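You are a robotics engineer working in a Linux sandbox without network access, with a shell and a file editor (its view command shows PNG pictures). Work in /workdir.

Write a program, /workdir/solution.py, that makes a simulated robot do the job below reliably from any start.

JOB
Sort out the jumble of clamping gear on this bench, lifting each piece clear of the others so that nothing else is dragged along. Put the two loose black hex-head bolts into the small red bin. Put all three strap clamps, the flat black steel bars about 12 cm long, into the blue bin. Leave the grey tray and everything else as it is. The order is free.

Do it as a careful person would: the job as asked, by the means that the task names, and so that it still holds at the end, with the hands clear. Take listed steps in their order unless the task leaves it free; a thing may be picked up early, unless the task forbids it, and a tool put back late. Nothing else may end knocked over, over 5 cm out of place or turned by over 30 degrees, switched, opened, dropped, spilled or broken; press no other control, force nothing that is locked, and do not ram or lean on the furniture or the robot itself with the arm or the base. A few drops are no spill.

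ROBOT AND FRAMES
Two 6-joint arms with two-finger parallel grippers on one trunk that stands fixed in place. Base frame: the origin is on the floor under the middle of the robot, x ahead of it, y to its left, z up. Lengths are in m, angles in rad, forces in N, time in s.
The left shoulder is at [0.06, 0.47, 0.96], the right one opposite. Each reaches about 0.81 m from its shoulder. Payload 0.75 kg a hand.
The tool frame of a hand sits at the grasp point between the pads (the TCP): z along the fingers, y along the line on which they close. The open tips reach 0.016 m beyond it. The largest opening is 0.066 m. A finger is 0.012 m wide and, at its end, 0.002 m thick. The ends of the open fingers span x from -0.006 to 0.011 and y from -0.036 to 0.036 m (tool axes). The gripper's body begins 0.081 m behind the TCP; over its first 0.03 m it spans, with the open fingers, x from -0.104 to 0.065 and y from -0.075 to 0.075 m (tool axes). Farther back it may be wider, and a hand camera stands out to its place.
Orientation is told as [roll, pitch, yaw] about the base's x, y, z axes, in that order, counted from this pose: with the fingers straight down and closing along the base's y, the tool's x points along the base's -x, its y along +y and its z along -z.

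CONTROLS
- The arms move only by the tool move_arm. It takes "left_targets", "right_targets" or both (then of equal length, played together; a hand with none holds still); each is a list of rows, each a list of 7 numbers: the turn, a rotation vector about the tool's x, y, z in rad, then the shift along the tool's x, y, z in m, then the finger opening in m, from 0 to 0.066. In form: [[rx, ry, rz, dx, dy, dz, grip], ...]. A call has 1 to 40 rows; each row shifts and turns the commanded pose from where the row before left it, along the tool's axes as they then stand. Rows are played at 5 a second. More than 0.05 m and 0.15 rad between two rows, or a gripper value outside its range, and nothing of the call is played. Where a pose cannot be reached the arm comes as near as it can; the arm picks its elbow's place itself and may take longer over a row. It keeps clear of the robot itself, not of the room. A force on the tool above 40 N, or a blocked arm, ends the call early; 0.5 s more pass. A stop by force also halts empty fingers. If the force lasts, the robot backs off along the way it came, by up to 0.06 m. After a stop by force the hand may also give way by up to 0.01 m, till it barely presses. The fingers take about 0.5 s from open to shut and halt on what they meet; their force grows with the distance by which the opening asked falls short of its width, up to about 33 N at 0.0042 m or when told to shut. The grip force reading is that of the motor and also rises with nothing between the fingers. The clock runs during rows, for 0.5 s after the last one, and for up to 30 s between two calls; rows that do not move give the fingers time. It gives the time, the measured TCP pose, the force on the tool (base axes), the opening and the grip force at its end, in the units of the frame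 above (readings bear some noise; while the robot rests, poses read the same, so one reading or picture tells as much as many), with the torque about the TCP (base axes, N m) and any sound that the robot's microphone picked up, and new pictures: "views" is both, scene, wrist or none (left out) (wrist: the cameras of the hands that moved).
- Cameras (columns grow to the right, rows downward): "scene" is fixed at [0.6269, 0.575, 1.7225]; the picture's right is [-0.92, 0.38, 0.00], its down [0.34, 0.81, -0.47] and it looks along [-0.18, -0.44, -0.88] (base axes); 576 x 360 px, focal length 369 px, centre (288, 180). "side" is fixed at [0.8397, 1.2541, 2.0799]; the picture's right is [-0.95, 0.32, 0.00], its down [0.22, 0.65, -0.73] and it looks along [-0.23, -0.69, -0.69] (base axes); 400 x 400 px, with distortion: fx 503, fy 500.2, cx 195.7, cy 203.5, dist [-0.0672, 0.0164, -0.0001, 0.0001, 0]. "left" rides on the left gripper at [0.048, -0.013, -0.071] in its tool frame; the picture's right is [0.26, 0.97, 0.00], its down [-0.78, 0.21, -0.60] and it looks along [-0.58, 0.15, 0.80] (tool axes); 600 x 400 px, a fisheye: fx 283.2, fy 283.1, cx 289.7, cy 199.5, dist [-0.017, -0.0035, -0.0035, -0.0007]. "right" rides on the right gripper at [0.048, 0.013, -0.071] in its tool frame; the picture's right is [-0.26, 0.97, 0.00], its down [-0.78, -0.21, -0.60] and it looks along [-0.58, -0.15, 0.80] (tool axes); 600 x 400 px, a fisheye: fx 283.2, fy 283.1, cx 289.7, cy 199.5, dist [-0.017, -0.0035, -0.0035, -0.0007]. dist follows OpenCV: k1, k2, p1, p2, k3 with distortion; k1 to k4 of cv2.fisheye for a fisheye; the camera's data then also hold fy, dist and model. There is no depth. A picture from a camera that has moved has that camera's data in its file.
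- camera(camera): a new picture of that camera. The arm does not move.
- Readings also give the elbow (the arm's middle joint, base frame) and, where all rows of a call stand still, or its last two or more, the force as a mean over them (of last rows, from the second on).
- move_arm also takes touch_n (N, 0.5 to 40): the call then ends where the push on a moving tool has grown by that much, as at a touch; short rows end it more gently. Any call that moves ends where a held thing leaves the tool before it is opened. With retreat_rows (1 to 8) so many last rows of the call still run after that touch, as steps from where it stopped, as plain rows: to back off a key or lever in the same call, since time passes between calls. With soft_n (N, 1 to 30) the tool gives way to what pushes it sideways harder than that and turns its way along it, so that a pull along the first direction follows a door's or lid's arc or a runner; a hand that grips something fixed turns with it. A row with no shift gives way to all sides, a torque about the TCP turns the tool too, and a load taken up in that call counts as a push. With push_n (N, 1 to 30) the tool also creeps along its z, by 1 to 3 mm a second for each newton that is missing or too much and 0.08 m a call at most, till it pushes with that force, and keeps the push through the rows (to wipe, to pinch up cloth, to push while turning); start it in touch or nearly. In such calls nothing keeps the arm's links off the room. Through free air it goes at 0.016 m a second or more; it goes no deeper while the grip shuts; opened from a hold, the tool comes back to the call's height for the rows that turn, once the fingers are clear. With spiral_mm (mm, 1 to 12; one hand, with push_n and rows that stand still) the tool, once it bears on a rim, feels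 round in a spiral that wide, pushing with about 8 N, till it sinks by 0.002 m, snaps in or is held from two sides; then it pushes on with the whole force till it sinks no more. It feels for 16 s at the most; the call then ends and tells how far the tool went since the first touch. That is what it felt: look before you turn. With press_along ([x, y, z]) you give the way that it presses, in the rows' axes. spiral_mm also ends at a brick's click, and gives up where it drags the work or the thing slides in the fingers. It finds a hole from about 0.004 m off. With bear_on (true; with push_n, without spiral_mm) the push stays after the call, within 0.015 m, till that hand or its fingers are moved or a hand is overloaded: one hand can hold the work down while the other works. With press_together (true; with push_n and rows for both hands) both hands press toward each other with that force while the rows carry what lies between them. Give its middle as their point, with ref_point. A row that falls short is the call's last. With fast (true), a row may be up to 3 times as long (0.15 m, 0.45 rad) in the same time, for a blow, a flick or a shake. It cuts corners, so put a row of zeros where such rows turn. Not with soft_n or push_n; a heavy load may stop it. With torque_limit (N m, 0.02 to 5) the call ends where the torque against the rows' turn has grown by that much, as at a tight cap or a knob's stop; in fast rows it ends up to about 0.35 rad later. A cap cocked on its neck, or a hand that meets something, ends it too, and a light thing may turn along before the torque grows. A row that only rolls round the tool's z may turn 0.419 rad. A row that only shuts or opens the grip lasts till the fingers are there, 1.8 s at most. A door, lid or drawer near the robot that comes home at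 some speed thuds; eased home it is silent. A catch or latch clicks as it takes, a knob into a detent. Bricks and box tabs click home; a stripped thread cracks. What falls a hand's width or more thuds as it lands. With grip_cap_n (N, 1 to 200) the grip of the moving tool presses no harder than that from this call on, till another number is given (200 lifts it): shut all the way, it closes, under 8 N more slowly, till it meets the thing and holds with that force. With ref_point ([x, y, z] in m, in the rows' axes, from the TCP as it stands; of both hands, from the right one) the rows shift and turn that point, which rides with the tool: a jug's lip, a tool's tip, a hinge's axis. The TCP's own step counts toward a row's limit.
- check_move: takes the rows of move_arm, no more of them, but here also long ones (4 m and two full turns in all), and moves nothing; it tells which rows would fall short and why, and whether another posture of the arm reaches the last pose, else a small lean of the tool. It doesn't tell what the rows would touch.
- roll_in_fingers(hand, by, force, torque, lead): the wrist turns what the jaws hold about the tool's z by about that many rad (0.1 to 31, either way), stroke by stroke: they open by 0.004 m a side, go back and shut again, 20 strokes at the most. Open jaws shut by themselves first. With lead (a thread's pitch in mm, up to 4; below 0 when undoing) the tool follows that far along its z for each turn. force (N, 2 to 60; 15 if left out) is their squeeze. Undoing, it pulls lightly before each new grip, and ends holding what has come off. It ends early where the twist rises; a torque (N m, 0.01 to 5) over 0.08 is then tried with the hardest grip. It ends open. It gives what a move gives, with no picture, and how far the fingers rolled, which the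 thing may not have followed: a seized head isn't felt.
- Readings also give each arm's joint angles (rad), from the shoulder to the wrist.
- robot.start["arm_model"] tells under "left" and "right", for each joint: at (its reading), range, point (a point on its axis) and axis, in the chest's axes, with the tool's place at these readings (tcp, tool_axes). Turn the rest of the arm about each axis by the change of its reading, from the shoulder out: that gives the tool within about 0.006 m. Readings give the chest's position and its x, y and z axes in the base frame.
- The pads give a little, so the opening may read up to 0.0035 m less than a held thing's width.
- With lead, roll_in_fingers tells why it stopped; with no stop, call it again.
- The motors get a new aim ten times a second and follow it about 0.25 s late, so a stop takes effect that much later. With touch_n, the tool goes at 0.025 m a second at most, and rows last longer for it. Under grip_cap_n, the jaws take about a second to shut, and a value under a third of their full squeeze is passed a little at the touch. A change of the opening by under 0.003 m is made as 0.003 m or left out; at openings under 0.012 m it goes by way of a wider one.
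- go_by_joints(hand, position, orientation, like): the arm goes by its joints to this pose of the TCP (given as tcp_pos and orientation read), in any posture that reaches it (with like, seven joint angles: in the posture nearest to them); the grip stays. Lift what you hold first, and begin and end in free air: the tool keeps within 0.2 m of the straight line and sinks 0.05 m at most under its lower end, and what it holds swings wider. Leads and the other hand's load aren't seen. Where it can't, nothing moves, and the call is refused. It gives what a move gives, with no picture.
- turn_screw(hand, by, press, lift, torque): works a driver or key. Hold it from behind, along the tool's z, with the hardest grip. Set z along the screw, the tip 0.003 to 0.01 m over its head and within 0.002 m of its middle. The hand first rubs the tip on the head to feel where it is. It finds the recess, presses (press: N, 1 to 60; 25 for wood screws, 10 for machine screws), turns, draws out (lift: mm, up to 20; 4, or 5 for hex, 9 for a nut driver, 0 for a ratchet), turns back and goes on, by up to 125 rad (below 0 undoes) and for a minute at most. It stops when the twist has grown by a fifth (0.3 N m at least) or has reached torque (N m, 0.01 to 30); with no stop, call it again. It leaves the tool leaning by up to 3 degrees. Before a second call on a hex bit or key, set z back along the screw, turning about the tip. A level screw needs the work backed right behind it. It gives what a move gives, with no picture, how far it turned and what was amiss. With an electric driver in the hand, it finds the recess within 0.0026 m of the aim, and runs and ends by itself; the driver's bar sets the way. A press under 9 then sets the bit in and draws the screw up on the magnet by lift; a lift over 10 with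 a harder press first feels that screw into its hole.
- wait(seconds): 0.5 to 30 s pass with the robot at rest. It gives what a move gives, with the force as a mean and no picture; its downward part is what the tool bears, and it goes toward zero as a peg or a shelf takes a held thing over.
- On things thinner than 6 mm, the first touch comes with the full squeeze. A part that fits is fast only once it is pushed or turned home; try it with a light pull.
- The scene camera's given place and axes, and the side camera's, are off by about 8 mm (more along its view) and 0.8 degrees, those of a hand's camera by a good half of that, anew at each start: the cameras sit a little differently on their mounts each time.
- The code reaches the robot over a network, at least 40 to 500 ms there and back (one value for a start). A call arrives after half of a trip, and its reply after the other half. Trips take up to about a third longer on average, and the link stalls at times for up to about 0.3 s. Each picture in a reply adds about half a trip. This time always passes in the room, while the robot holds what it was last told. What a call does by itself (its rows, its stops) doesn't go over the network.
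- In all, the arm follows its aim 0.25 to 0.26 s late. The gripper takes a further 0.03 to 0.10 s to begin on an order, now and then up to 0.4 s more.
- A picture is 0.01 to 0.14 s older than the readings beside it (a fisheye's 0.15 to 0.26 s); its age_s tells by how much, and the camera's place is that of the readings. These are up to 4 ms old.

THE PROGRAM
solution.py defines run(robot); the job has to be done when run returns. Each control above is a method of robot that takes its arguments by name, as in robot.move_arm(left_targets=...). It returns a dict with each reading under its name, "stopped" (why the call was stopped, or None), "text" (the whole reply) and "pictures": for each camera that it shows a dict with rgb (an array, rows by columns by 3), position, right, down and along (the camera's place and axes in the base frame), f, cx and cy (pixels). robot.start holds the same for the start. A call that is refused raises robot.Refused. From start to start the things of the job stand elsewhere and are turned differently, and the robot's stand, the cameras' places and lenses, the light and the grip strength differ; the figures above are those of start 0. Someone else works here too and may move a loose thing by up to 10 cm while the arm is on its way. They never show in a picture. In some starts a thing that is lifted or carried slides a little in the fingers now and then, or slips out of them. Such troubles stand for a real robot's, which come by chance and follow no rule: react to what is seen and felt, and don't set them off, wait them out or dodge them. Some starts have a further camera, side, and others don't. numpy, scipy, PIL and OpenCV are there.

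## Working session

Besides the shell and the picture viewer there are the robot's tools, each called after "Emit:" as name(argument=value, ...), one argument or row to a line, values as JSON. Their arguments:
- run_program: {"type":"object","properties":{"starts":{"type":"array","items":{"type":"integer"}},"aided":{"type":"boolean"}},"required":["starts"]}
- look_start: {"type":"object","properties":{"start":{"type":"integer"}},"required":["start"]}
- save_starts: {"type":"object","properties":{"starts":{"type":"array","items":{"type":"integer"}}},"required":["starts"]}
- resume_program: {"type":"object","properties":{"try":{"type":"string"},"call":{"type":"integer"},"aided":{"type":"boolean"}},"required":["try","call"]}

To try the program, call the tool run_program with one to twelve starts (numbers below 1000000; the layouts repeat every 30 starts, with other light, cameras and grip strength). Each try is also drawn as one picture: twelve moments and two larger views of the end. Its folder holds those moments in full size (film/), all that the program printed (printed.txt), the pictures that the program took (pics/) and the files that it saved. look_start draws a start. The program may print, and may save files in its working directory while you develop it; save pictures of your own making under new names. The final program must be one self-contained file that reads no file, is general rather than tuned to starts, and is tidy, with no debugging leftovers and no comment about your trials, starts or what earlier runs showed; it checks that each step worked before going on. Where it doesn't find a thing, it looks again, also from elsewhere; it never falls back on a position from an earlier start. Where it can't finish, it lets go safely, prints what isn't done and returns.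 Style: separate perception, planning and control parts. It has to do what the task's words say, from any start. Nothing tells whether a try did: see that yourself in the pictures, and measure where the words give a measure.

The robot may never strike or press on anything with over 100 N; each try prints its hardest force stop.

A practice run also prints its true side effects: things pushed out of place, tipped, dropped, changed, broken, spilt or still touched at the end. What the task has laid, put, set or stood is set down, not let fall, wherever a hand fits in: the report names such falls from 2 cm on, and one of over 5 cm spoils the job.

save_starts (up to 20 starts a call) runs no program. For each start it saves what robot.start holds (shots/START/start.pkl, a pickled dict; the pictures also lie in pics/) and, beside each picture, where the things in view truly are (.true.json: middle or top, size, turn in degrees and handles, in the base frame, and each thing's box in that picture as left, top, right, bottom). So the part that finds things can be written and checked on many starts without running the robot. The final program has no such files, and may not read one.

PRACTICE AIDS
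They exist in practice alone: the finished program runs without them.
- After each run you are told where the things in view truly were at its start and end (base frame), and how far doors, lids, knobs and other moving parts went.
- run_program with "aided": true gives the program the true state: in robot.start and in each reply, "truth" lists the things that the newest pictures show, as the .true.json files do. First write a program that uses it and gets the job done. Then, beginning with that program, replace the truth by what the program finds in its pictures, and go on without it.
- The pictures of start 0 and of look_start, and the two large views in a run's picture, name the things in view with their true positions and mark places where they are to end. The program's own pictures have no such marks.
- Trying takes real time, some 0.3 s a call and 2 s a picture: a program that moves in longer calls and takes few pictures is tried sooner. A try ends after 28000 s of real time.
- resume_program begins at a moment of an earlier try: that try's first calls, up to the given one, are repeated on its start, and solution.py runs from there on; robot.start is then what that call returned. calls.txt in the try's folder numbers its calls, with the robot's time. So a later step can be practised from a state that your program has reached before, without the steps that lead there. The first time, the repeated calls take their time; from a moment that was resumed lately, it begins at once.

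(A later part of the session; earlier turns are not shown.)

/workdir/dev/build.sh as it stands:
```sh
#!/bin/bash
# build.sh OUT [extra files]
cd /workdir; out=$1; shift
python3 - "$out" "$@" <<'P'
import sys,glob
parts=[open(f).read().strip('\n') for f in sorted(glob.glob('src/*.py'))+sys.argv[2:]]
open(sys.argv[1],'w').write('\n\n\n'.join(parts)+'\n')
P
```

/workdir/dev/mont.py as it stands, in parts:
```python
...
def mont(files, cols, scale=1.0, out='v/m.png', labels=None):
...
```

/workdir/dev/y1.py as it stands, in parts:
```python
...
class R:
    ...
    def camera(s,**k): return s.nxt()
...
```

```bash
cd /workdir && PYTHONPATH=dev:$PYTHONPATH python3 -c "
from mont import *
n=['008','046','075','077','091','100','102','116','122','125','129','132']
mont(['runs/042_start233/pics/%s_left.png'%k for k in n],3,.8,'v/m233.png',n)"; cat src/68_grasp.py src/70_control.py; cat dev/logw.py
```

```text
# --------------------------------------------------------------------------------------
# Planning: grasps
# --------------------------------------------------------------------------------------

TIP_BEYOND_GRIP = 0.007
FIRM_DEPTH = 0.013  # how far the fingers have to reach down a piece to carry it
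TIGHT, TOO_TIGHT = 9.0, 20.0  # costs from which a grasp is put off, or not tried at all
PLAYS = np.array([0.004, 0.006, 0.009, 0.012])  # gaps between an open finger and the piece


class Load:
    """A piece in the fingers. pose is in the tool's frame, lie in the piece's upright frame."""

    def __init__(self, piece, pose, lie):
        self.piece, self.shape, self.pose, self.lie = piece, piece.shape, pose, lie


class Grasp:
    """One way to take a piece. pose is that of the open hand in the piece's frame.

    A shallow grasp beside a wall serves only to ease the piece out, along the tool's y.
    """

    def __init__(self, cost, shut_pose, width, depth, plays, load):
        self.cost, self.width, self.depth, self.load = cost, width, depth, load
        self.ease_out = (depth < FIRM_DEPTH) * np.sign(plays[0] - plays[1]) * 0.017
        plays = np.minimum(plays, plays.min() + 0.004)
        self.pose = shut_pose @ make_pose((0, (plays[0] - plays[1]) / 2, 0))
        self.opening = width + plays.sum()


def from_the_top(pieces):
    """The pieces in groups: those that lean on something, then the clamps, then the bolts."""
    def depth(piece):
        lies_flat = piece.pose[2, 3] < settled(piece.shape, piece.pose)[2, 3] + 0.008
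        return lies_flat, not piece.shape.heavy

    return [list(group) for _, group in itertools.groupby(sorted(pieces, key=depth), depth)]


def upright_frame(pose):
    """A frame at a lying piece: x along it, y across the faces to grip, z up."""
    side = min(pose[:3, 1:3].T, key=lambda axis: abs(axis[2]))
    along = min(pose[:3, 0], np.cross(pose[:3, 0], side), key=lambda axis: abs(axis[2]))
    side = side * np.copysign(1, np.cross(along, side)[2])
    return make_pose(pose[:3, 3], np.c_[along, side, np.cross(along, side)])


def holds_on(shape, lie):
    """All ways to hold a piece, in its upright frame.

    Gives their costs and depths, the tool's poses as the fingers shut, and its poses once the
    piece has come square to them.
    """
    waist = carry(lie, shape.waist)
    top, bottom = waist[:, 2].max(), lowest(lie, shape.corners) + 0.0025
    deepest = max(top - 0.021, bottom)
    tips, stations, steep = [deepest], [0], 0.4
    if shape.heavy:
        tips += [z for z in top - (0.016, 0.01, 0.007) if z > deepest + 0.003]
        stations, steep = (-0.015, 0, 0.015), 0.24  # a flat face tips under a sideways lean
    flip, pitch, roll, tip, station = combinations(
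        (0, np.pi), np.linspace(-0.77, 0.77, 15), np.linspace(-steep, steep, 5), tips, stations)
    level = np.maximum(tip, bottom + 0.02 * roll ** 2) + TIP_BEYOND_GRIP  # one finger leans lower
    centres = waist.mean(0) * (1, 1, 0) + np.c_[station, 0 * tip, level]
    square = about(2, flip) @ FINGERS_DOWN @ about(1, pitch)
    shut, held = (make_pose(centres, axes) @ make_pose(-GRIP_POINT)
                  for axes in (about(0, roll) @ square, square))
    costs = (0.8 * pitch ** 2 + 0.7 * (roll / steep) ** 2 + 130 * (tip - deepest)
             + 70 * np.abs(station))
    return costs, top - tip, shut, held


def as_met(thing, piece):
    """A thing as it is to fingers at a piece: they cannot be on the other side of a thin wall."""
    if thing.shape.rank != CONTAINER:
        return thing
    shape = thing.shape.from_inside if lies_in(piece, thing) else thing.shape.from_outside
    return Thing(thing.name, shape, thing.pose)


def finger_room(poses, side, width, ground, obstacles):
    """For each tool pose, the cost of the room that one finger has, and the play to give it."""
    points = carry(poses[:, None], finger_points(side, width / 2 + PLAYS))
    grounded = np.maximum(ground + 0.001 - points[..., 2].min(-1), 0)
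    tightness = (crowding(points, obstacles).cumsum(-1) + 2 * (1 - PLAYS / PLAYS[-1]) ** 2
                 + (grounded / 0.004) ** 2)
    return tightness.min(-1), PLAYS[tightness.argmin(-1)]


def grasp_options(arm, piece, obstacles):
    """Grasps that the arm reaches and can lift from, best first, and few of each attitude."""
    frame = upright_frame(piece.pose)
    lie = inverse(frame) @ piece.pose
    width = np.ptp(carry(lie, piece.shape.waist)[:, 1])
    ground = frame[2, 3] + lowest(lie, piece.shape.corners)
    costs, depths, shut, held = holds_on(piece.shape, lie)
    poses = frame @ shut
    joints = arm.joints(poses)
    lifts = plumb_path(arm, poses, [0.025, 0.05], least_upper_for(piece.shape, joints[:, None]))
    costs = costs + arm.strain(joints) + arm.strain(lifts).max(-1)
    reached = np.isfinite(costs)
    costs, depths, poses, held, lifts = (v[reached] for v in (costs, depths, poses, held, lifts))

    plays, around = np.zeros((len(poses), 2)), [as_met(thing, piece) for thing in obstacles]
    for finger, side in enumerate((1, -1)):
        tightness, plays[:, finger] = finger_room(poses, side, width, ground, around)
        costs += tightness
    costs[(depths < FIRM_DEPTH) & (plays[:, 0] == plays[:, 1])] = np.inf
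    body = carry(np.concatenate([poses[:, None], arm.tool_pose(lifts[:, -1:])], 1), HAND.points)
    costs = costs + crowding(body, obstacles + [piece]).max(-1) + low_body_cost(poses)

    counts = collections.Counter()
    for i in np.argsort(costs):
        attitude = held[i, :3, :3].tobytes()
        counts[attitude] += 1
        if counts[attitude] <= 3:
            load = Load(piece, inverse(held[i]) @ lie, lie)
            yield Grasp(costs[i], inverse(piece.pose) @ poses[i], width, depths[i], plays[i], load)


def way_in(arm, piece, grasp, heights):
    """The postures at heights over a grasp: plumb along flat faces, else as the fingers lean."""
    pose = piece.pose @ grasp.pose
    up = UP if piece.shape.heavy else UP - pose[2, 1] * pose[:3, 1]
    return arm.joints(shifted(pose, np.outer(heights, up / up[2])))


def plan_lift(arm, pose, load, obstacles):
    """The way up from a grasp, which begins by drawing the piece away from its neighbours."""
    shifts = np.vstack([(0, 0), ring(0.004, 8), ring(0.008, 8)]) @ levelled(pose)[:3, :2].T
    points = carry(shifted(pose, shifts + 0.008 * UP), hand_points(0.02, load))
    shift = shifts[np.argmin(crowding(points, obstacles) + 3 * np.abs(shifts).sum(1))]
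    return plumb_path(arm, shifted(pose, shift), np.linspace(0.006, 0.05, 5),
                      least_upper_for(load.shape, arm.joints(pose)))


def plan_grasp(arm, now, piece, target, obstacles, to_follow, failed):
    """The grasp that serves best for the whole way of a piece into its bin, or None."""
    best_cost, best, tried = np.inf, None, [grasp.pose for grasp in failed]
    for grasp in grasp_options(arm, piece, obstacles):
        good_enough = best_cost < grasp.cost + 0.35 * len(tried) + 1.2 < HOPELESS
        if good_enough or grasp.cost > min(best_cost, TOO_TIGHT):
            break
        pose = piece.pose @ grasp.pose
        eased = shifted(piece.pose, grasp.ease_out * pose[:3, 1] * (1, 1, 0))
        if any(within(grasp.pose, other, 0.012, 0.13) for other in tried):
            continue
        if grasp.ease_out and any(overlaps(piece.shape, eased, other) for other in obstacles):
            continue
        tried.append(grasp.pose)
        above = over(arm, pose, grasp.opening, obstacles)[-1]
        tightness = (crowding(arm.swept(above, hand_points(FULL_OPENING)), obstacles)
                     + arm.strain(above))
        if tightness >= HOPELESS / 2:
            continue
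        lifted = plan_lift(arm, pose, grasp.load, obstacles)[-1]
        if plan := plan_carry(arm, lifted, grasp.load, grasp.width, target, obstacles, to_follow):
            cost = grasp.cost + tightness + plan.cost + 0.05 * np.abs(above - now).sum()
            if cost < best_cost:
                best_cost, best = cost, grasp
    return best
# --------------------------------------------------------------------------------------
# Control
# --------------------------------------------------------------------------------------

BRISK, GENTLE = 0.03, 0.007  # the tool's way in one row
JOINT_PACE = np.array([0.045, 0.035, 0.06, 0.1, 0.1, 0.12])
JOINT_STIFFNESS = np.array([np.inf, 265.0, 227.0, 78.0, 37.0, 10.0])
JOINT_FRICTION = np.array([0.0025, 0.01, 0.008, 0.004, 0.005, 0.004])  # as the lag that it causes
FOLLOW_RATE = 0.6  # the share of the way to its aim that a joint covers in one row
CLAMP_WEIGHT = 6.4
MOST_ROWS = 40
MOST_RESUMPTIONS = 3


class Setback(Exception):
    """A step did not work."""


class ForceStop(Setback):
    """A move was ended by the force on the tool."""


class Hand:
    """Moves one soft arm along paths of joint angles, aiming ahead by what it will lag."""

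    def __init__(self, robot, side):
        self.robot, self.side = robot, side
        self.arm, self.motors = ArmModel(robot.start, side), ArmModel(robot.start, side)
        self.opening, self.load = FULL_OPENING, None
        self.take_readings(robot.start)
        self.aim_at_reading()

    @property
    def pose(self):
        return nudged(self.reading, self.arm.offset)

    @property
    def is_empty(self):
        return self.width < 0.008

    def take_readings(self, reply):
        axes = Rotation.from_euler("xyz", reply[self.side + "_orientation"]).as_matrix()
        self.reading = make_pose(reply[self.side + "_tcp_pos"], axes @ FINGERS_DOWN)
        self.joints = self.motors.joints(self.reading)
        self.width = reply[self.side + "_gripper_width"]

    def aim_at_reading(self):
        self.aim, self.heading, self.bias = self.joints, np.zeros(6), np.zeros(6)

    def picture(self):
        return self.robot.camera(camera=self.side)["pictures"][self.side]

    def lag(self, joints):
        """How far the joints come to rest from their aim, by the way in which each last moved."""
        poses = self.motors.tool_pose(joints + np.vstack([np.zeros(6), 1e-3 * np.eye(6)]))
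        falling, rising = -JOINT_FRICTION, JOINT_FRICTION.copy()
        palm = carry(poses[0], -0.1 * UP[None])[0]
        rising[UPPER] = 0.06 * np.linalg.norm((palm - self.motors.shoulder)[:2])
        lag = (falling * (1 + self.heading) + rising * (1 - self.heading)) / 2 + self.bias
        if self.load and self.load.shape.heavy:
            levers = (poses[1:, 2, 3] - poses[0, 2, 3]) / 1e-3
            lag -= 0.6 * CLAMP_WEIGHT * levers / JOINT_STIFFNESS
        return lag

    def paced(self, path, pace):
        """The postures to pass, one a row."""
        path = dense([self.joints, *path])
        ways = np.linalg.norm(np.diff(self.motors.tool_pose(path)[:, :3, 3], axis=0), axis=1)
        spans = np.maximum((np.abs(np.diff(path, axis=0)) / JOINT_PACE).max(1), ways / pace)
        times = np.r_[0, np.cumsum(spans)]
        ticks = np.linspace(0, times[-1], int(times[-1]) + 2)
        return self.arm.stepped(np.stack([np.interp(ticks, times, angles) for angles in path.T], 1))

    def follow(self, path, pace=BRISK, may_touch=False):
        """Moves along the path and tells by how much the tool misses its end.

        Friction alone can stop a stretched arm by force; it then goes on from where it has got to.
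        """
        for resumptions_left in range(MOST_RESUMPTIONS, -1, -1):
            postures = self.paced(path, pace)
            try:
                self.play(self.rows_along(postures))
                break
            except ForceStop:
                if not resumptions_left or self.joints[ELBOW] > STRETCHED:
                    raise
                passed = np.linalg.norm((postures[:-1] - self.joints) / JOINT_PACE, axis=1).argmin()
                path = postures[passed + 1:]
        if not may_touch:
            gain = 0.5 * min(self.joints[ELBOW] / STRETCHED, 1) ** 2
            errors = np.clip(self.joints - postures[-1], -0.02, 0.02)
            self.bias = np.clip(self.bias + gain * errors, -0.05, 0.05)
        return self.reading[:3, 3] - self.motors.tool_pose(postures[-1])[:3, 3]

    def rows_along(self, postures):
        """The rows that lead through the postures; heading is the way each joint last moved."""
        trailing, rows = self.joints, []
        for before, joints in zip(postures, [*postures[1:], postures[-1]]):
            motion, step = FOLLOW_RATE * (joints - trailing), np.abs(joints - before)
            trailing = trailing + motion
            self.heading = np.clip(self.heading + motion / 8e-4, -1, 1)
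            for resting, moving in ((UPPER, ELBOW), (ELBOW, UPPER)):
                if joints[ELBOW] < STRETCHED + 0.1 and step[resting] < 0.03 * step[moving] > 3e-4:
                    self.heading[resting] = 0.3 * self.heading[moving]
                    trailing[resting] = joints[resting]
            aim = joints - self.lag(joints)
            aim[ELBOW] = max(aim[ELBOW], 0.22)
            rows += self.rows_to(aim)
        return rows

    def rows_to(self, aim):
        shift, angle = gap_between(*self.motors.tool_pose(np.array([self.aim, aim])))
        count = int(max(shift / 0.04, angle / 0.14)) + 1
        poses, self.aim = self.motors.tool_pose(np.linspace(self.aim, aim, count + 1)), aim
        steps = inverse(poses[:-1]) @ poses[1:]
        return [np.r_[turn_vector(step[:3, :3]), step[:3, 3]] for step in steps]

    def grip(self, opening):
        self.opening = min(opening, FULL_OPENING)
        self.play(np.zeros((3, 6)))

    def play(self, rows):
        """Sends rows to the robot, and checks that they were played and the load is still held."""
        rows = [[*map(float, row), float(self.opening)] for row in rows]
        for first in range(0, len(rows), MOST_ROWS):
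            reply = self.robot.move_arm(**{self.side + "_targets": rows[first:first + MOST_ROWS]})
            self.take_readings(reply)
            trouble = reply["stopped"] or ("out of reach" in reply["text"] and "out of reach")
            if trouble:
                self.aim_at_reading()
            if self.load and self.is_empty:
                raise Setback(f"the {self.load.piece.name} slipped out")
            if trouble:
                raise (ForceStop if "force" in trouble else Setback)(trouble)
import pickle,time,traceback
LOG=[]; CALLS=[]; OUT=open('out.txt','w'); JOB=[]
def P(*a): print(*a,file=OUT,flush=True)
I=lambda v:(np.asarray(v)*1e3).round().astype(int)
class Tap:
    def __init__(s,r): s.r=r; s.start=r.start; s.Refused=r.Refused; CALLS.append(('start',None,r.start)); s.truth=r.start.get('truth')
    def camera(s,**k): x=s.r.camera(**k); CALLS.append(('camera',k,x)); s.truth=x.get('truth'); return x
    def move_arm(s,**k): x=s.r.move_arm(**k); CALLS.append(('move',k,x)); return x
_f=Hand.follow
def follow(s,path,pace=BRISK,may_touch=False):
    q0=s.joints
    try: m=_f(s,path,pace,may_touch)
    except Setback as e: P('  STOP',len(CALLS)-1,e,s.joints.round(2),'dq',I(path[-1]-q0)); raise
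    P('   ',s.side[0],'c%d t%.0f'%(len(CALLS)-1,s.t),'q',I(s.joints[:3]),'e',I(s.joints-path[-1]),'mm',I(m),'F',s.F,'w',s.width); return m
Hand.follow=follow
_t=Hand.take_readings
def tr(s,r): _t(s,r); s.F=round(np.linalg.norm(r[s.side+'_contact_force'])); s.t=r['t']
Hand.take_readings=tr
def short(sc,t): return (t.name[:4] if t in sc.fixtures else t.name[0]+str(sc.pieces.index(t)))
def where(p): return '%s %d'%(I(p[:3,3]),np.degrees(np.arctan2(p[1,0],p[0,0])))+('' if p[2,2]>.99 else ' z%s'%p[2,:3].round(2))
_l=Worker.look
def look(s):
    h=s.hand; sc=s.scene; before=h.load and h.load.pose; t0=time.time(); prior=[t.pose for t in sc.fixtures+sc.pieces]; cov=sc.estimate.covariance.copy(); off=s.camera.offset; last=s.camera.reading
    _l(s); v=s.camera.view
    P('  look',len(LOG),'c%d'%(len(CALLS)-1),I(h.pose[:3,3]),I(s.arm.offset),' '.join('%s:%.2f'%(short(sc,t),x) for t in sc.known() for x in [sc.support(t,v)] if x<1),'%.1fs'%(time.time()-t0))
    LOG.append(dict(call=len(CALLS)-1,pose=h.pose,mount=s.camera.mount,width=h.width,reading=h.reading,side=h.side,load=h.load and (h.load.piece.name,h.load.pose),load0=before,things=[(t.name,t.pose) for t in sc.known()],prior=prior,cov=cov,off=off,last=last))
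Worker.look=look
def wrap(cls,name,show):
    f=getattr(cls,name)
    def g(s,*a,**k):
        m=show(s,*a,**k)
        if m is not None: P(name.upper(),m)
        try: return f(s,*a,**k)
        except Setback as e:
            if cls is Job: P('SETBACK',e)
            raise
    setattr(cls,name,g)
for n in ('survey','unload','seek','pick','recover','withdraw'): wrap(Job,n,lambda s,*a:None)
wrap(Scene,'lose',lambda s,t:short(s,t))
wrap(Scene,'place',lambda s,t,p:None if getattr(s,'quiet',0) else short(s,t)+' '+where(p))
wrap(Worker,'take',lambda s,p,g:'%s %s cost %.1f %s lean %s'%(short(s.scene,p),where(p.pose),g.cost,I([g.opening,g.depth,g.ease_out]),(p.pose@g.pose)[2,:2].round(2)))
wrap(Worker,'deliver',lambda s,t,n:t.name)
wrap(Worker,'face',lambda s,sp,e:I(sp.mean(0)))
_ff=Scene.find_fixtures
def ff(s):
    s.quiet=1; t0=time.time(); _ff(s); s.quiet=0; P('FIXTURES',[t.pose is not None and where(t.pose) for t in s.fixtures],'%.0fs'%(time.time()-t0))
Scene.find_fixtures=ff
_c=Search.candidates
def cand(s,spots,*a):
    f=_c(s,spots,*a)
    if not getattr(JOB[0].scene,'quiet',0): P('      cand',len(s.views),'; '.join('%.2f %s'%(a,where(p)) for a,p in f[:4]))
    return f
Search.candidates=cand
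_pc=plan_carry
def plan_carry(arm,start,load,*a,**k):
    r=_pc(arm,start,load,*a,**k)
    if JOB[0].active.hand.load: P('      carry',r and '%.1f to %s'%(r[0],where(arm.tool_pose(r[2][-1])@load.pose)))
    return r
def run(robot):
    t0=time.time()
    try: JOB.append(Job(Tap(robot))); (main(JOB[0]) if 'main' in globals() else JOB[0].run())
    except Exception as e: P(traceback.format_exc()); print(traceback.format_exc()[-300:])
    finally: P('END %.0fs real %.0fs cpu'%(time.time()-t0,time.process_time())); pickle.dump((LOG,CALLS),open('log.pkl','wb'))
```

View /workdir/v/m233.png

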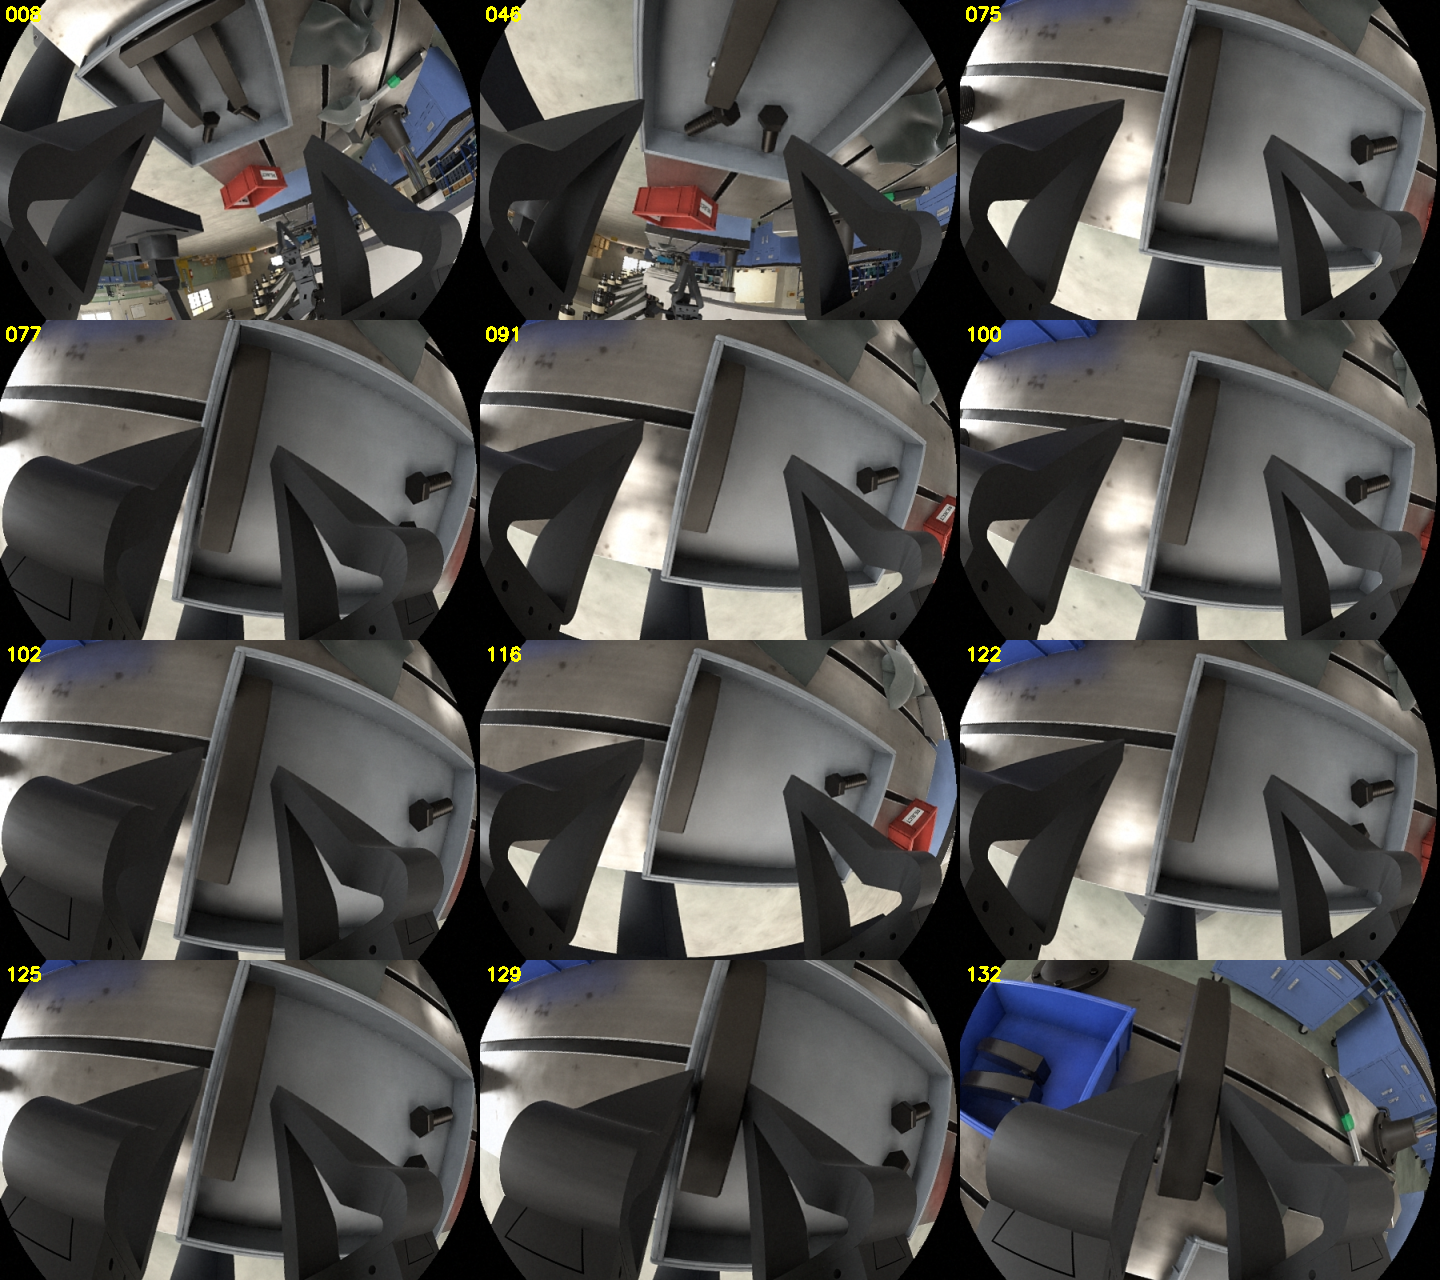

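```bash
cd /workdir
grep -l "17\]" runs/0[23]*/out.txt | tr '\n' ' '; grep -h -A22 "TAKE.*17\]" runs/0[23][1-7]*/out.txt | cut -c1-130 | head -100; dev/build.sh solution.py dev/logw.py
```

```text
runs/020_start104/out.txt runs/020_start109/out.txt runs/020_start91/out.txt runs/020_start96/out.txt runs/020_start97/out.txt runs/020_start99/out.txt runs/021_start106/out.txt runs/021_start110/out.txt runs/021_start111/out.txt runs/021_start113/out.txt runs/021_start129/out.txt runs/021_start95/out.txt runs/026_start114/out.txt runs/026_start115/out.txt runs/026_start116/out.txt runs/026_start117/out.txt runs/026_start125/out.txt runs/026_start159/out.txt runs/027_start11/out.txt runs/027_start20/out.txt runs/028_start14/out.txt runs/028_start20/out.txt runs/031_start208/out.txt runs/031_start209/out.txt runs/032_start208/out.txt runs/032_start209/out.txt runs/032_start95/out.txt runs/037_start228/out.txt TAKE s0 [469 103 797] 0 cost 3.7 [32  7 17] lean [ 0.22 -0.12]
    l c55 t189 q [-798  857  949] e [  0 -18  12   4  -7  10] mm [0 1 6] F 25 w 0.0657
  look 16 c56 [471  95 895] [  0  -6  -1   0 -36  24] tray:0.76 s0:0.78 b3:0.79 2.4s
    l c57 t192 q [-813  935  943] e [-2 -6 -3  6  0 -8] mm [ 1 -1  5] F 13 w 0.0319
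  look 17 c58 [464  99 856] [ -1  -6   0  -4 -43  14] tray:0.83 s0:0.71 b3:0.89 b4:0.84 1.9s
    l c59 t194 q [-806  987  949] e [ 3 -2  0 -8  3  8] mm [0 0 1] F 7 w 0.0319
LOSE s0
    l c61 t197 q [-807  995  920] e [ 0  6 -1 -5  1  0] mm [-1  0 -3] F 25 w 0.0198
    l c62 t198 q [-827 1026  851] e [ 2  0  3 -2 -1  5] mm [ 0  1 -1] F 28 w 0.0198
    l c63 t199 q [-830 1034  855] e [-1  1  1  3 -2 -3] mm [ 0  0 -1] F 1 w 0.0198
    l c64 t200 q [-830 1032  861] e [-1 -6  4  3 -3 -4] mm [0 0 2] F 11 w 0.0198
    l c65 t201 q [-829 1034  859] e [  0 -10  -2   2  -2   1] mm [ 2 -2  6] F 9 w 0.0198
    l c66 t202 q [-829 1034  858] e [ 0  0 -1  0  0  0] mm [0 0 0] F 4 w 0.0198
PLACE s0 [472  88 796] 0
    l c68 t205 q [-829  980  812] e [ 0 -9  3  1 -2  1] mm [0 0 4] F 9 w 0.0307
TAKE s0 [472  88 796] 0 cost 0.9 [41 21  0] lean [-0.32  0.12]
    l c69 t225 q [-843  920  876] e [ 1 -5 -5  0  5  6] mm [1 0 5] F 11 w 0.0657
  look 18 c70 [471  84 891] [ -3  -7   3  -9 -70  13] tray:0.89 blue:0.81 s0:0.74 b3:0.89 1.9s
    l c71 t228 q [-836  981  896] e [-1  4  4  0  1 -4] mm [-1  1 -4] F 7 w 0.0409
  look 19 c72 [469  86 851] [ -4  -7   3  -8 -69  11] tray:0.89 s0:0.66 1.8s
    l c73 t230 q [-835 1036  929] e [ 0 -1  2  3 -5 -4] mm [1 0 0] F 8 w 0.0409
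LOSE s0
    l c75 t234 q [-841 1043  744] e [-1  7 -7 -6  3  4] mm [-1 -2 -2] F 19 w 0.0198
--
TAKE s1 [474 102 796] 0 cost 3.9 [32  7 17] lean [0.52 0.03]
    l c69 t246 q [-906  748 1278] e [ -8 -18  -3  20   5 -12] mm [ 1 -3 12] F 16 w 0.0658
  look 20 c70 [464  98 885] [  0   6  -1 -48  25  28] tray:0.87 red :0.79 s1:0.82 1.7s
    l c71 t249 q [-901  811 1305] e [ -1  -2   5  12  -8 -12] mm [0 0 0] F 6 w 0.0318
  look 21 c72 [466  99 848] [  0   6   0 -45  24  31] tray:0.88 s1:0.74 b3:0.87 1.6s
    l c73 t252 q [-898  852 1310] e [ 1 -6 -3  4  9  1] mm [2 1 4] F 11 w 0.032
LOSE s1
    l c75 t255 q [-897  858 1263] e [ 1  5 -6 -6  4  8] mm [ 0  0 -1] F 21 w 0.0198
    l c76 t257 q [-917  881 1232] e [ 3  4 -2 -2 -2 -1] mm [ 1  0 -2] F 19 w 0.0198
    l c77 t258 q [-922  884 1243] e [ -3  -2   7  10   2 -13] mm [-1  1 -1] F 3 w 0.0198
    l c78 t259 q [-920  891 1236] e [-1 -2 -1 -5  3  7] mm [-1 -1  1] F 19 w 0.0198
    l c79 t260 q [-919  893 1234] e [ 0 -8 -4 -4  1  8] mm [ 1 -2  5] F 8 w 0.0198
    l c80 t262 q [-920  895 1232] e [ 0  1 -2  1  2 -3] mm [0 0 0] F 4 w 0.0198
PLACE s1 [476  79 796] 0
    l c82 t265 q [-920  824 1213] e [ 0 -4 -2  0  8  0] mm [0 1 2] F 9 w 0.0307
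TAKE s1 [476  79 796] 0 cost 0.3 [44 21  0] lean [ 0.32 -0.12]
    l c83 t270 q [-899  962  826] e [ -1 -14   3  -4  -3   3] mm [-1 -2  6] F 8 w 0.0658
  look 22 c84 [469  75 885] [  0   4   0 -49  26  24] tray:0.83 s1:0.91 b3:0.89 2.1s
    l c85 t273 q [-897 1011  866] e [ 0  6  0  5 -2  0] mm [ 1  0 -3] F 7 w 0.0437
  look 23 c86 [470  79 848] [  0   4   0 -46  24  28] tray:0.85 s1:0.91 b3:0.89 1.7s
    l c87 t276 q [-894 1067  894] e [ 1  8 -8 -4  6  6] mm [ 0  0 -2] F 7 w 0.0437
LOSE s1
    l c89 t280 q [-903 1073  714] e [-3  5 -7 -2  6 -1] mm [-1 -2 -1] F 14 w 0.0198
--
TAKE s0 [469  97 797] 0 cost 3.7 [32  7 17] lean [0.52 0.  ]
    l c51 t182 q [-875  714 1315] e [ -2 -17   0   2  -4   3] mm [ 1 -3 10] F 17 w 0.0659
  look 14 c52 [469  88 893] [  1  -7   3  71 -36 -58] tray:0.83 s0:0.76 2.3s
    l c53 t185 q [-875  786 1346] e [-1  0  3  5 -4 -3] mm [ 0  0 -1] F 5 w 0.0319
  look 15 c54 [461  94 846] [  1  -7   3  70 -36 -63] tray:0.89 s0:0.69 b4:0.86 2.0s
    l c55 t188 q [-875  831 1352] e [  0   1  -3  10   3 -10] mm [1 0 1] F 7 w 0.0319
LOSE s0
    l c57 t192 q [-874  840 1301] e [ 1  8 -7 -9  7  7] mm [ 0  0 -3] F 22 w 0.0198
    l c58 t193 q [-898  855 1280] e [-1  1  5  1 -7 -2] mm [-1  0 -2] F 20 w 0.0198
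    l c59 t195 q [-899  863 1279] e [-1  0  1  3 -5 -9] mm [ 0 -1  0] F 19 w 0.0198
    l c60 t196 q [-899  870 1278] e [-1 -2 -1  6 -5 -5] mm [ 1 -2  2] F 14 w 0.0198
    l c61 t197 q [-898  871 1282] e [  0  -7   1  11  -5 -10] mm [ 2 -1  5] F 7 w 0.0198
    l c62 t199 q [-899  872 1283] e [-1  0  1  8 -1 -7] mm [0 0 0] F 5 w 0.0196
PLACE s0 [472  76 796] 0
    l c64 t202 q [-899  797 1257] e [-1 -4  1  5  4  1] mm [0 0 2] F 9 w 0.0308
TAKE s0 [472  76 796] 0 cost 0.2 [44 21  0] lean [0.22 0.  ]
    l c65 t207 q [-792  887  969] e [ 2 -2  9  1 -8 -6] mm [ 0  1 -1] F 9 w 0.0657
  look 16 c66 [467  81 873] [  1  -4   1  83 -37 -60] tray:0.86 s0:0.74 b4:0.88 2.4s
    l c67 t209 q [-798  931  975] e [ 0  1 -3  2  4  1] mm [0 0 0] F 7 w 0.0437
  look 17 c68 [466  74 848] [  0  -4   0  81 -36 -63] tray:0.88 s0:0.75 b4:0.87 2.3s
    l c69 t213 q [-799  989  996] e [ -1   4 -10   3   9  -5] mm [ 0 -1  1] F 9 w 0.0437
LOSE s0
    l c71 t217 q [-808  992  806] e [-2  2 -7 -3  6  1] mm [-1 -1  1] F 21 w 0.0198
--
TAKE s1 [517 -64 796] 88 cost 6.5 [41 10 17] lean [ 0.68 -0.24]
    l c42 t196 q [-731 1154  630] e [-2 -2 -4 10  3 -1] mm [0 0 2] F 17 w 0.0658
  look 13 c43 [519 -38 882] [  7   7  10 -64  39  62] tray:0.89 s0:0.72 s1:0.72 b3:0.89 b4:0.84 2.4s
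    l c44 t199 q [-744 1181  676] e [ -3  -3 -12   9   7  -8] mm [ 0 -2  5] F 6 w 0.0408
  look 14 c45 [516 -42 854] [  8   7   9 -63  43  65] tray:0.82 s1:0.76 b3:0.91 b4:0.87 2.2s
    l c46 t201 q [-743 1229  701] e [-1 -2 -4  3  3  1] mm [ 0 -1  3] F 13 w 0.0408
LOSE s1
    l c48 t204 q [-743 1232  650] e [  0   4 -13  14   3 -10] mm [2 0 1] F 19 w 0.0197
    l c49 t206 q [-759 1232  619] e [ 4 -1  2  1 -8 -4] mm [3 1 0] F 10 w 0.0197
    l c50 t207 q [-760 1231  638] e [ 3 -1 -1 -8 -2 10] mm [2 0 2] F 18 w 0.0197
    l c51 t208 q [-761 1229  652] e [ 2 -2 -7 -7  0  3] mm [ 2 -1  5] F 22 w 0.0197
    l c52 t209 q [-763 1228  653] e [-1 -1  1  4 -4 -3] mm [0 0 0] F 7 w 0.0197
PLACE s1 [506 -62 796] 87
    l c54 t212 q [-763 1091  819] e [  0 -13  15  -9   0  13] mm [-2  1  3] F 26 w 0.0307
TAKE s1 [506 -62 796] 87 cost 3.9 [44 16  0] lean [-0.68  0.24]
    l c56 t250 q [-778 1149  614] e [ -2 -10   1   3   0  -2] mm [ 0 -1  6] F 11 w 0.0658
  look 15 c57 [504 -59 892] [  9   7  10 -66  47  57] tray:0.85 b3:0.88 b4:0.64 1.8s
    l c58 t253 q [-777 1201  633] e [-1  2 -2 -1  1  6] mm [ 0  0 -1] F 7 w 0.0437
  look 16 c59 [505 -58 855] [  9   8   9 -63  46  63] tray:0.83 s1:0.83 b3:0.88 b4:0.62 1.6s
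    l c60 t255 q [-777 1272  633] e [ -1   6  -6   9   7 -10] mm [-1  1 -3] F 25 w 0.0437
LOSE s1
    l c62 t260 q [-771 1298  443] e [-1 25 -4 10 -1 -2] mm [ -1   2 -16] F 16 w 0.0197
DELIVER blue bin
--
TAKE s0 [472  50 797] 0 cost 3.8 [32  7 17] lean [0.43 0.  ]
    l c79 t316 q [-955  950  920] e [  0 -13   1  16  -4  -7] mm [3 0 8] F 10 w 0.0658
  look 21 c80 [461  42 873] [ -1   7   1 -67  41  41] tray:0.82 s0:0.78 b4:0.60 1.8s
    l c81 t318 q [-944  980  950] e [  0 -10  15   7 -15  -4] mm [1 0 2] F 6 w 0.0317
```

Emit:
run_program(
  starts=[233],
  aided=true,
)

```text
start 233: the program ran to its end; ended at 371 s after 138 calls; force stops 0; side effects: none; picture: runs/043_start233/film.png
truly, at the start (base frame, m): long hex bolt middle [0.425, -0.135, 0.791], turned -120.0 degrees; reject bin middle [0.418, -0.419, 0.806], turned 126.0 degrees; long hex bolt middle [0.488, -0.13, 0.791], turned -70.0 degrees; strap clamp middle [0.474, 0.047, 0.799], turned 180.0 degrees; parts bin middle [0.655, 0.259, 0.812], turned 2.0 degrees; strap clamp middle [0.425, -0.026, 0.799], turned -90.0 degrees; strap clamp middle [0.488, -0.026, 0.799], turned -90.0 degrees; report tray middle [0.455, -0.06, 0.793], turned -90.0 degrees; first bench front tapping arm lower bar middle [0.343, -0.05, 1.335], turned to -0.0 degrees (shut 9.0, open -56.0); first bench front tapping arm elbow middle [0.559, -0.155, 1.24], turned to -0.0 degrees (shut -64.0, open 236.0); first bench front tapping arm gas spring rod middle [0.504, -0.066, 1.283], turned to -0.0 degrees (shut -80.0, open 80.0); empty tap holder middle [0.445, 0.34, 0.813], turned 180.0 degrees; empty tap holder middle [0.04, 0.099, 1.273], turned -180.0 degrees; first bench front tapping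 arm gas spring middle [0.413, -0.021, 1.385], slid to -0.0 (shut -0.12, open 0.12); first bench front tapping arm housing middle [0.707, 0.095, 1.095], turned to 0.0 degrees (shut -110.0, open 110.0); first bench front tapping arm chuck middle [0.04, 0.099, 1.31], turned to -0.0 degrees (shut 0.0, open 360.0)
truly, at the end (base frame, m): long hex bolt middle [0.439, -0.403, 0.792], turned 146.0 degrees; reject bin middle [0.421, -0.418, 0.806], turned 127.0 degrees; long hex bolt middle [0.413, -0.427, 0.79], turned -61.0 degrees; strap clamp middle [0.662, 0.195, 0.799], turned 173.0 degrees; parts bin middle [0.656, 0.259, 0.812], turned 3.0 degrees; strap clamp middle [0.697, 0.292, 0.799], turned -68.0 degrees; strap clamp middle [0.65, 0.282, 0.799], turned -73.0 degrees; empty tap holder middle [0.445, 0.34, 0.813], turned 180.0 degrees; setting block middle [0.675, -0.39, 0.802], turned -132.0 degrees; shop rag middle [0.667, -0.259, 0.789], its own corners [[0.706, -0.19, 0.787], [0.62, -0.242, 0.777], [0.695, -0.33, 0.777], [0.611, -0.247, 0.777]], 40% lying open; first bench rear tapping arm housing middle [0.67, -0.62, 1.095], turned to 0.0 degrees (shut -110.0, open 110.0); report tray middle [0.455, -0.06, 0.793], turned -90.0 degrees; adjustable wrench middle [0.787, -0.227, 0.784], turned -140.0 degrees; first bench front tapping arm elbow middle [0.559, -0.155, 1.24], turned to -0.0 degrees (shut -64.0, open 236.0); first bench rear tapping arm power switch middle [0.768, -0.499, 1.19], turned to 0.0 degrees (shut 0.0, open 90.0); first bench front tapping arm housing middle [0.707, 0.095, 1.095], turned to 0.0 degrees (shut -110.0, open 110.0)
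truly, parts that move: first bench front tapping arm lower bar turns from 9 (shut) to -56 (open) degrees: -0 at the start, -0 to -0 on the way, -0 at the end; first bench front tapping arm elbow turns from -64 (shut) to 236 (open) degrees: -0 at the start, -0 to -0 on the way, -0 at the end; first bench front tapping arm gas spring rod turns from -80 (shut) to 80 (open) degrees: -0 at the start, -0 to -0 on the way, -0 at the end; first bench front tapping arm gas spring slides from -120 (shut) to 120 (open) mm: -0 at the start, -0 to -0 on the way, -0 at the end; first bench front tapping arm housing turns from -110 (shut) to 110 (open) degrees: 0 at the start, 0 to 0 on the way, 0 at the end; first bench front tapping arm chuck turns from 0 (shut) to 360 (open) degrees: -0 at the start, -0 to -0 on the way, -0 at the end; first bench rear tapping arm housing turns from -110 (shut) to 110 (open) degrees: 0 at the start, 0 to 0 on the way, 0 at the end; first bench right drawer slides from 0 (shut) to 380 (open) mm: 0 at the start, 0 to 0 on the way, 0 at the end
```

```bash
cd /workdir && cp dev/safe_042.py solution.py; ls -d runs/043*; cut -c1-150 runs/043_start233/out.txt | awk '/TAKE s/{n++} n>=3' | head -120
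```

```text
runs/043_start233
TAKE s0 [476  48 797] 0 cost 3.8 [32  7 17] lean [0.43 0.  ]
    l c53 t200 q [-940  955  904] e [ 2 -5 -1 -3 -5 16] mm [ 1 -1  3] F 13 w 0.0658
  look 14 c54 [465  44 870] [  1   2  -1 -68  32  44] tray:0.82 s0:0.73 b3:0.87 1.9s
    l c55 t202 q [-940  977  940] e [  0 -12   8  -2  -1  -2] mm [-1  0  4] F 4 w 0.0317
  look 15 c56 [469  46 850] [  2   2  -2 -69  35  45] tray:0.87 s0:0.74 b3:0.84 1.5s
    l c57 t205 q [-941 1015  952] e [ 1 -7  1  0 -3  3] mm [ 1 -1  3] F 6 w 0.0317
LOSE s0
    l c59 t208 q [-943 1022  915] e [-1  4 -2 -4  2  2] mm [-1  0 -2] F 24 w 0.0197
    l c60 t210 q [-960 1063  830] e [ 1  3 -9  6  8 -2] mm [2 0 2] F 18 w 0.0197
    l c61 t211 q [-962 1065  846] e [-1 -2  3  3 -2 -5] mm [0 0 1] F 2 w 0.0197
    l c62 t212 q [-962 1067  854] e [-1 -6  8 -1 -7  1] mm [-1 -1  1] F 6 w 0.0197
    l c63 t214 q [-960 1068  854] e [  1 -11   6   0 -11   1] mm [ 1 -2  5] F 24 w 0.0197
    l c64 t215 q [-957 1071  850] e [ 3  2 -4  1 -6  2] mm [ 2 -1  0] F 4 w 0.0197
PLACE s0 [480  25 796] 0
    l c66 t218 q [-961 1018  812] e [-1 -4  2  2  0  1] mm [0 0 2] F 9 w 0.0307
TAKE s0 [480  25 796] 0 cost 0.5 [41 21  0] lean [0.43 0.  ]
    l c67 t222 q [-957 1022  749] e [  1 -12   6   1  -4   4] mm [1 0 5] F 10 w 0.0658
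  look 16 c68 [474  24 881] [  2   2  -2 -69  37  40] tray:0.86 s0:0.84 b3:0.87 1.8s
    l c69 t225 q [-962 1061  787] e [-3 -4  6  4  2 -6] mm [-2  0  1] F 6 w 0.0407
  look 17 c70 [471  25 848] [  2   2  -2 -70  39  41] tray:0.89 s0:0.81 b3:0.86 1.6s
    l c71 t228 q [-960 1117  814] e [ 0 -2  5  2 -5  1] mm [0 0 0] F 6 w 0.0407
LOSE s0
    l c73 t233 q [-972 1126  630] e [-1  8  3 -1 -6 -5] mm [-1  0 -6] F 17 w 0.0197
DELIVER blue bin
  look 18 c74 [464  25 854] [  2   2  -2 -70  40  40] tray:0.87 b3:0.89 1.8s
      carry 3.2 to [661 197 801] -8
    l c75 t238 q [-740 1129  539] e [  5   3 -11 -13  -6  11] mm [ 2 -1  1] F 12 w 0.0197
  look 19 c76 [611  94 902] [  4   3  -2 -74  43  25] s1:0.72 s2:0.56 2.1s
      carry 3.4 to [661 197 801] -8
    l c77 t241 q [-591 1134  521] e [  1   5 -29 -18  21  16] mm [ 0 -2  5] F 30 w 0.0197
  look 20 c78 [654 195 902] [  4   3  -3 -81  38  27] blue:0.89 s1:0.68 2.1s
      carry 2.1 to [661 197 800] -8
    l c79 t245 q [-512 1129  681] e [  1  -4  -9 -13   4   2] mm [ 1 -2  5] F 3 w 0.0197
    l c80 t247 q [-512 1127  784] e [ 0 -2  0  1 -1 -5] mm [1 0 1] F 7 w 0.0197
    l c81 t248 q [-512 1138  787] e [ 0  3  1 -1  0 -2] mm [-1  0 -2] F 9 w 0.0198
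    l c82 t250 q [-512 1142  788] e [ 0  0  1  1 -5  1] mm [1 0 0] F 4 w 0.0198
    l c83 t251 q [-513 1145  790] e [-1 -3  1  6 -4 -5] mm [1 0 2] F 10 w 0.0197
    l c84 t252 q [-512 1147  790] e [  0  -7   0   1 -14  -1] mm [ 3 -2  6] F 8 w 0.0198
    l c85 t254 q [-512 1149  791] e [  1   1   1  -4 -12   3] mm [ 1 -1  0] F 10 w 0.0197
PLACE s0 [666 192 796] -8
    l c87 t258 q [-606 1138  549] e [ 0  5 -1  4 -1 -6] mm [ 0  1 -2] F 12 w 0.0307
      cand 1 0.71 [663 194 796] -6; 0.70 [664 194 796] 172; 0.68 [664 195 796] 171; 0.64 [663 193 797] -5
LOSE s0
PLACE s0 [663 194 796] -6
  look 21 c89 [653 198 898] [  4   3  -4 -81  35  26] blue:0.88 s0:0.68 s1:0.68 s2:0.68 2.3s
    l c91 t274 q [-150  419 1519] e [  0  -1  19  -3 -11   0] mm [-4  0 -5] F 17 w 0.0658
TAKE b4 [ 433 -129  790] -119 cost 2.3 [27 14  0] lean [ 0.03 -0.2 ]
    r c92 t280 q [ 832  792 1119] e [ 0 -6 12 -6 -4  4] mm [-1 -2  0] F 7 w 0.066
  look 22 c93 [ 432 -135  879] [ 0  3 -3 61 23 -2] tray:0.90 b3:0.74 b4:0.75 1.7s
    r c94 t284 q [ 855  856 1153] e [ 2  2 -3 -7 -1  7] mm [1 1 0] F 7 w 0.027
  look 23 c95 [ 427 -126  837] [ 0  2 -3 58 28 -8] tray:0.91 b4:0.83 1.7s
    r c96 t287 q [ 838  919 1176] e [-1 -4  0  3  6 -8] mm [0 0 2] F 6 w 0.027
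LOSE b4
    r c98 t291 q [ 835  844 1133] e [-2  4 -9  7 10 -7] mm [0 0 0] F 9 w 0.0146
DELIVER red bin
  look 24 c99 [ 434 -130  849] [ 0  2 -2 59 28 -8] tray:0.89 1.8s
      carry 2.9 to [ 446 -408  791] 145
    r c100 t298 q [ 525  453 1535] e [  2  -8   6   4 -12   3] mm [0 2 1] F 11 w 0.0146
  look 25 c101 [ 414 -290  916] [  2   5   0  70  13 -15] tray:0.87 red :0.88 2.1s
      carry 2.1 to [ 446 -409  791] 145
    r c102 t302 q [ 150  472 1618] e [-6  2  6  9 -4 -8] mm [-1 -1 -2] F 7 w 0.0146
  look 26 c103 [ 444 -407  884] [  6   3   0  64  -5 -22] red :0.89 1.9s
      carry 0.6 to [ 445 -409  791] 145
    r c104 t306 q [ 160  574 1674] e [ 3 -2  0  1  6 -6] mm [-1  1  1] F 6 w 0.0146
    r c105 t308 q [ 157  624 1693] e [ 0  0  6  7 -6 -6] mm [-1  1 -1] F 5 w 0.0146
    r c106 t309 q [ 157  633 1687] e [ 0  0 -2  6  3  1] mm [0 1 0] F 13 w 0.0146
    r c107 t310 q [ 157  639 1692] e [ 0 -3  1  3 -4  3] mm [1 0 1] F 10 w 0.0146
    r c108 t312 q [ 157  639 1696] e [  0 -11   4   2  -1  -2] mm [0 1 4] F 15 w 0.0146
    r c109 t313 q [ 157  640 1696] e [  0 -20   2   4   6  -5] mm [1 1 8] F 24 w 0.0146
    r c110 t315 q [ 157  643 1689] e [ 0  3 -7 -1  1  6] mm [2 0 0] F 13 w 0.0146
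PLACE b4 [ 448 -407  790] 145
    r c112 t319 q [ 154  474 1611] e [-3  3 -2  1  3  4] mm [ 0 -1 -1] F 9 w 0.0257
  look 27 c114 [ 441 -407  889] [  4   2   0  62 -12 -26] red :0.91 b4:0.77 1.6s
TAKE b3 [ 491 -123  790] -70 cost 2.4 [27 14  0] lean [0.18 0.39]
    r c115 t328 q [ 658  731 1329] e [  5  -1  -2 -12  -1  19] mm [0 1 2] F 17 w 0.0658
  look 28 c116 [ 494 -133  865] [  5   0   3  34  -8 -30] tray:0.81 b3:0.80 1.7s
    r c117 t331 q [ 661  727 1447] e [ -1   0  -2  -1   1 -10] mm [1 0 1] F 19 w 0.0266
  look 29 c118 [ 479 -138  839] [  6   0   4  35  -9 -32] tray:0.82 b3:0.77 1.5s
    r c119 t334 q [ 653  847 1379] e [  1   2 -10   4   2  -4] mm [2 2 2] F 17 w 0.0266
LOSE b3
    r c121 t338 q [ 652  764 1344] e [ -1   9 -11  -4  14   2] mm [ 1 -1 -2] F 11 w 0.0149
DELIVER red bin
  look 30 c122 [ 495 -130  848] [  6   0   4  34  -9 -32]  1.7s
      carry 3.5 to [ 405 -424  791] -72
    r c123 t343 q [ 271  525 1431] e [ -3  -6  13  11 -14 -10] mm [-1  0 -1] F 18 w 0.0149
  look 31 c124 [ 498 -322  918] [  6   0   3  41  -6 -33]  1.9s
      carry 1.8 to [ 404 -424  791] -62
    r c125 t347 q [   9  386 1759] e [ -7   4   3   4  -1 -11] mm [-1 -2 -2] F 16 w 0.0149
  look 32 c126 [ 410 -430  887] [  7   2   2  45 -17 -35] red :0.93 b4:0.78 2.0s
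      carry 0.6 to [ 404 -424  791] -62
    r c127 t351 q [  16  497 1812] e [ 3 -3  0  8  4 -7] mm [0 2 1] F 6 w 0.0149
    r c128 t353 q [  14  552 1831] e [ 1 -1  5  9 -4 -6] mm [-1  2  0] F 5 w 0.0149
    r c129 t354 q [  13  564 1824] e [ 1  2 -4  0 -7  3] mm [2 0 0] F 6 w 0.0149
    r c130 t355 q [  13  570 1833] e [ 0 -2  3  8 -9 -6] mm [1 1 0] F 5 w 0.0149
    r c131 t357 q [  13  577 1822] e [ 0 -5 -9  5  5 -1] mm [4 1 4] F 18 w 0.0149
    r c132 t358 q [  14  578 1828] e [  1 -15  -4  12  -6   5] mm [5 2 6] F 17 w 0.0148
    r c133 t359 q [  14  579 1828] e [ 0  1  0  1 -1  3] mm [0 0 0] F 10 w 0.0146
PLACE b3 [ 411 -422  790] -63
    r c135 t364 q [  11  382 1749] e [-1 -2 -3  1  1  2] mm [1 0 1] F 9 w 0.0257
  look 33 c137 [ 411 -431  892] [  7   2   2  45 -21 -32] red :0.92 b3:0.69 b4:0.80 1.6s
    r c138 t370 q [ 150  421 1494] e [ 0  1 -6  0  3  7] mm [1 0 1] F 15 w 0.0658
END 650s real 84s cpu
```

```bash
cd /workdir && cat > solution.py <<'E'
import numpy as np,pickle
def run(robot):
    f=open('out.txt','w'); L=[robot.start]
    def show(r):
        print(r['text'][:900],file=f); print([(t['name'],t['centre'],t.get('yaw')) for t in r.get('truth',[]) if 'tray' in t['name'] or 'strap' in t['name']],file=f,flush=True); L.append(r)
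    show(robot.start); show(robot.camera(camera='left')); robot.camera(camera='scene'); robot.camera(camera='side')
    pickle.dump(L,open('l.pkl','wb'))
E
```

```text
(no output)
```

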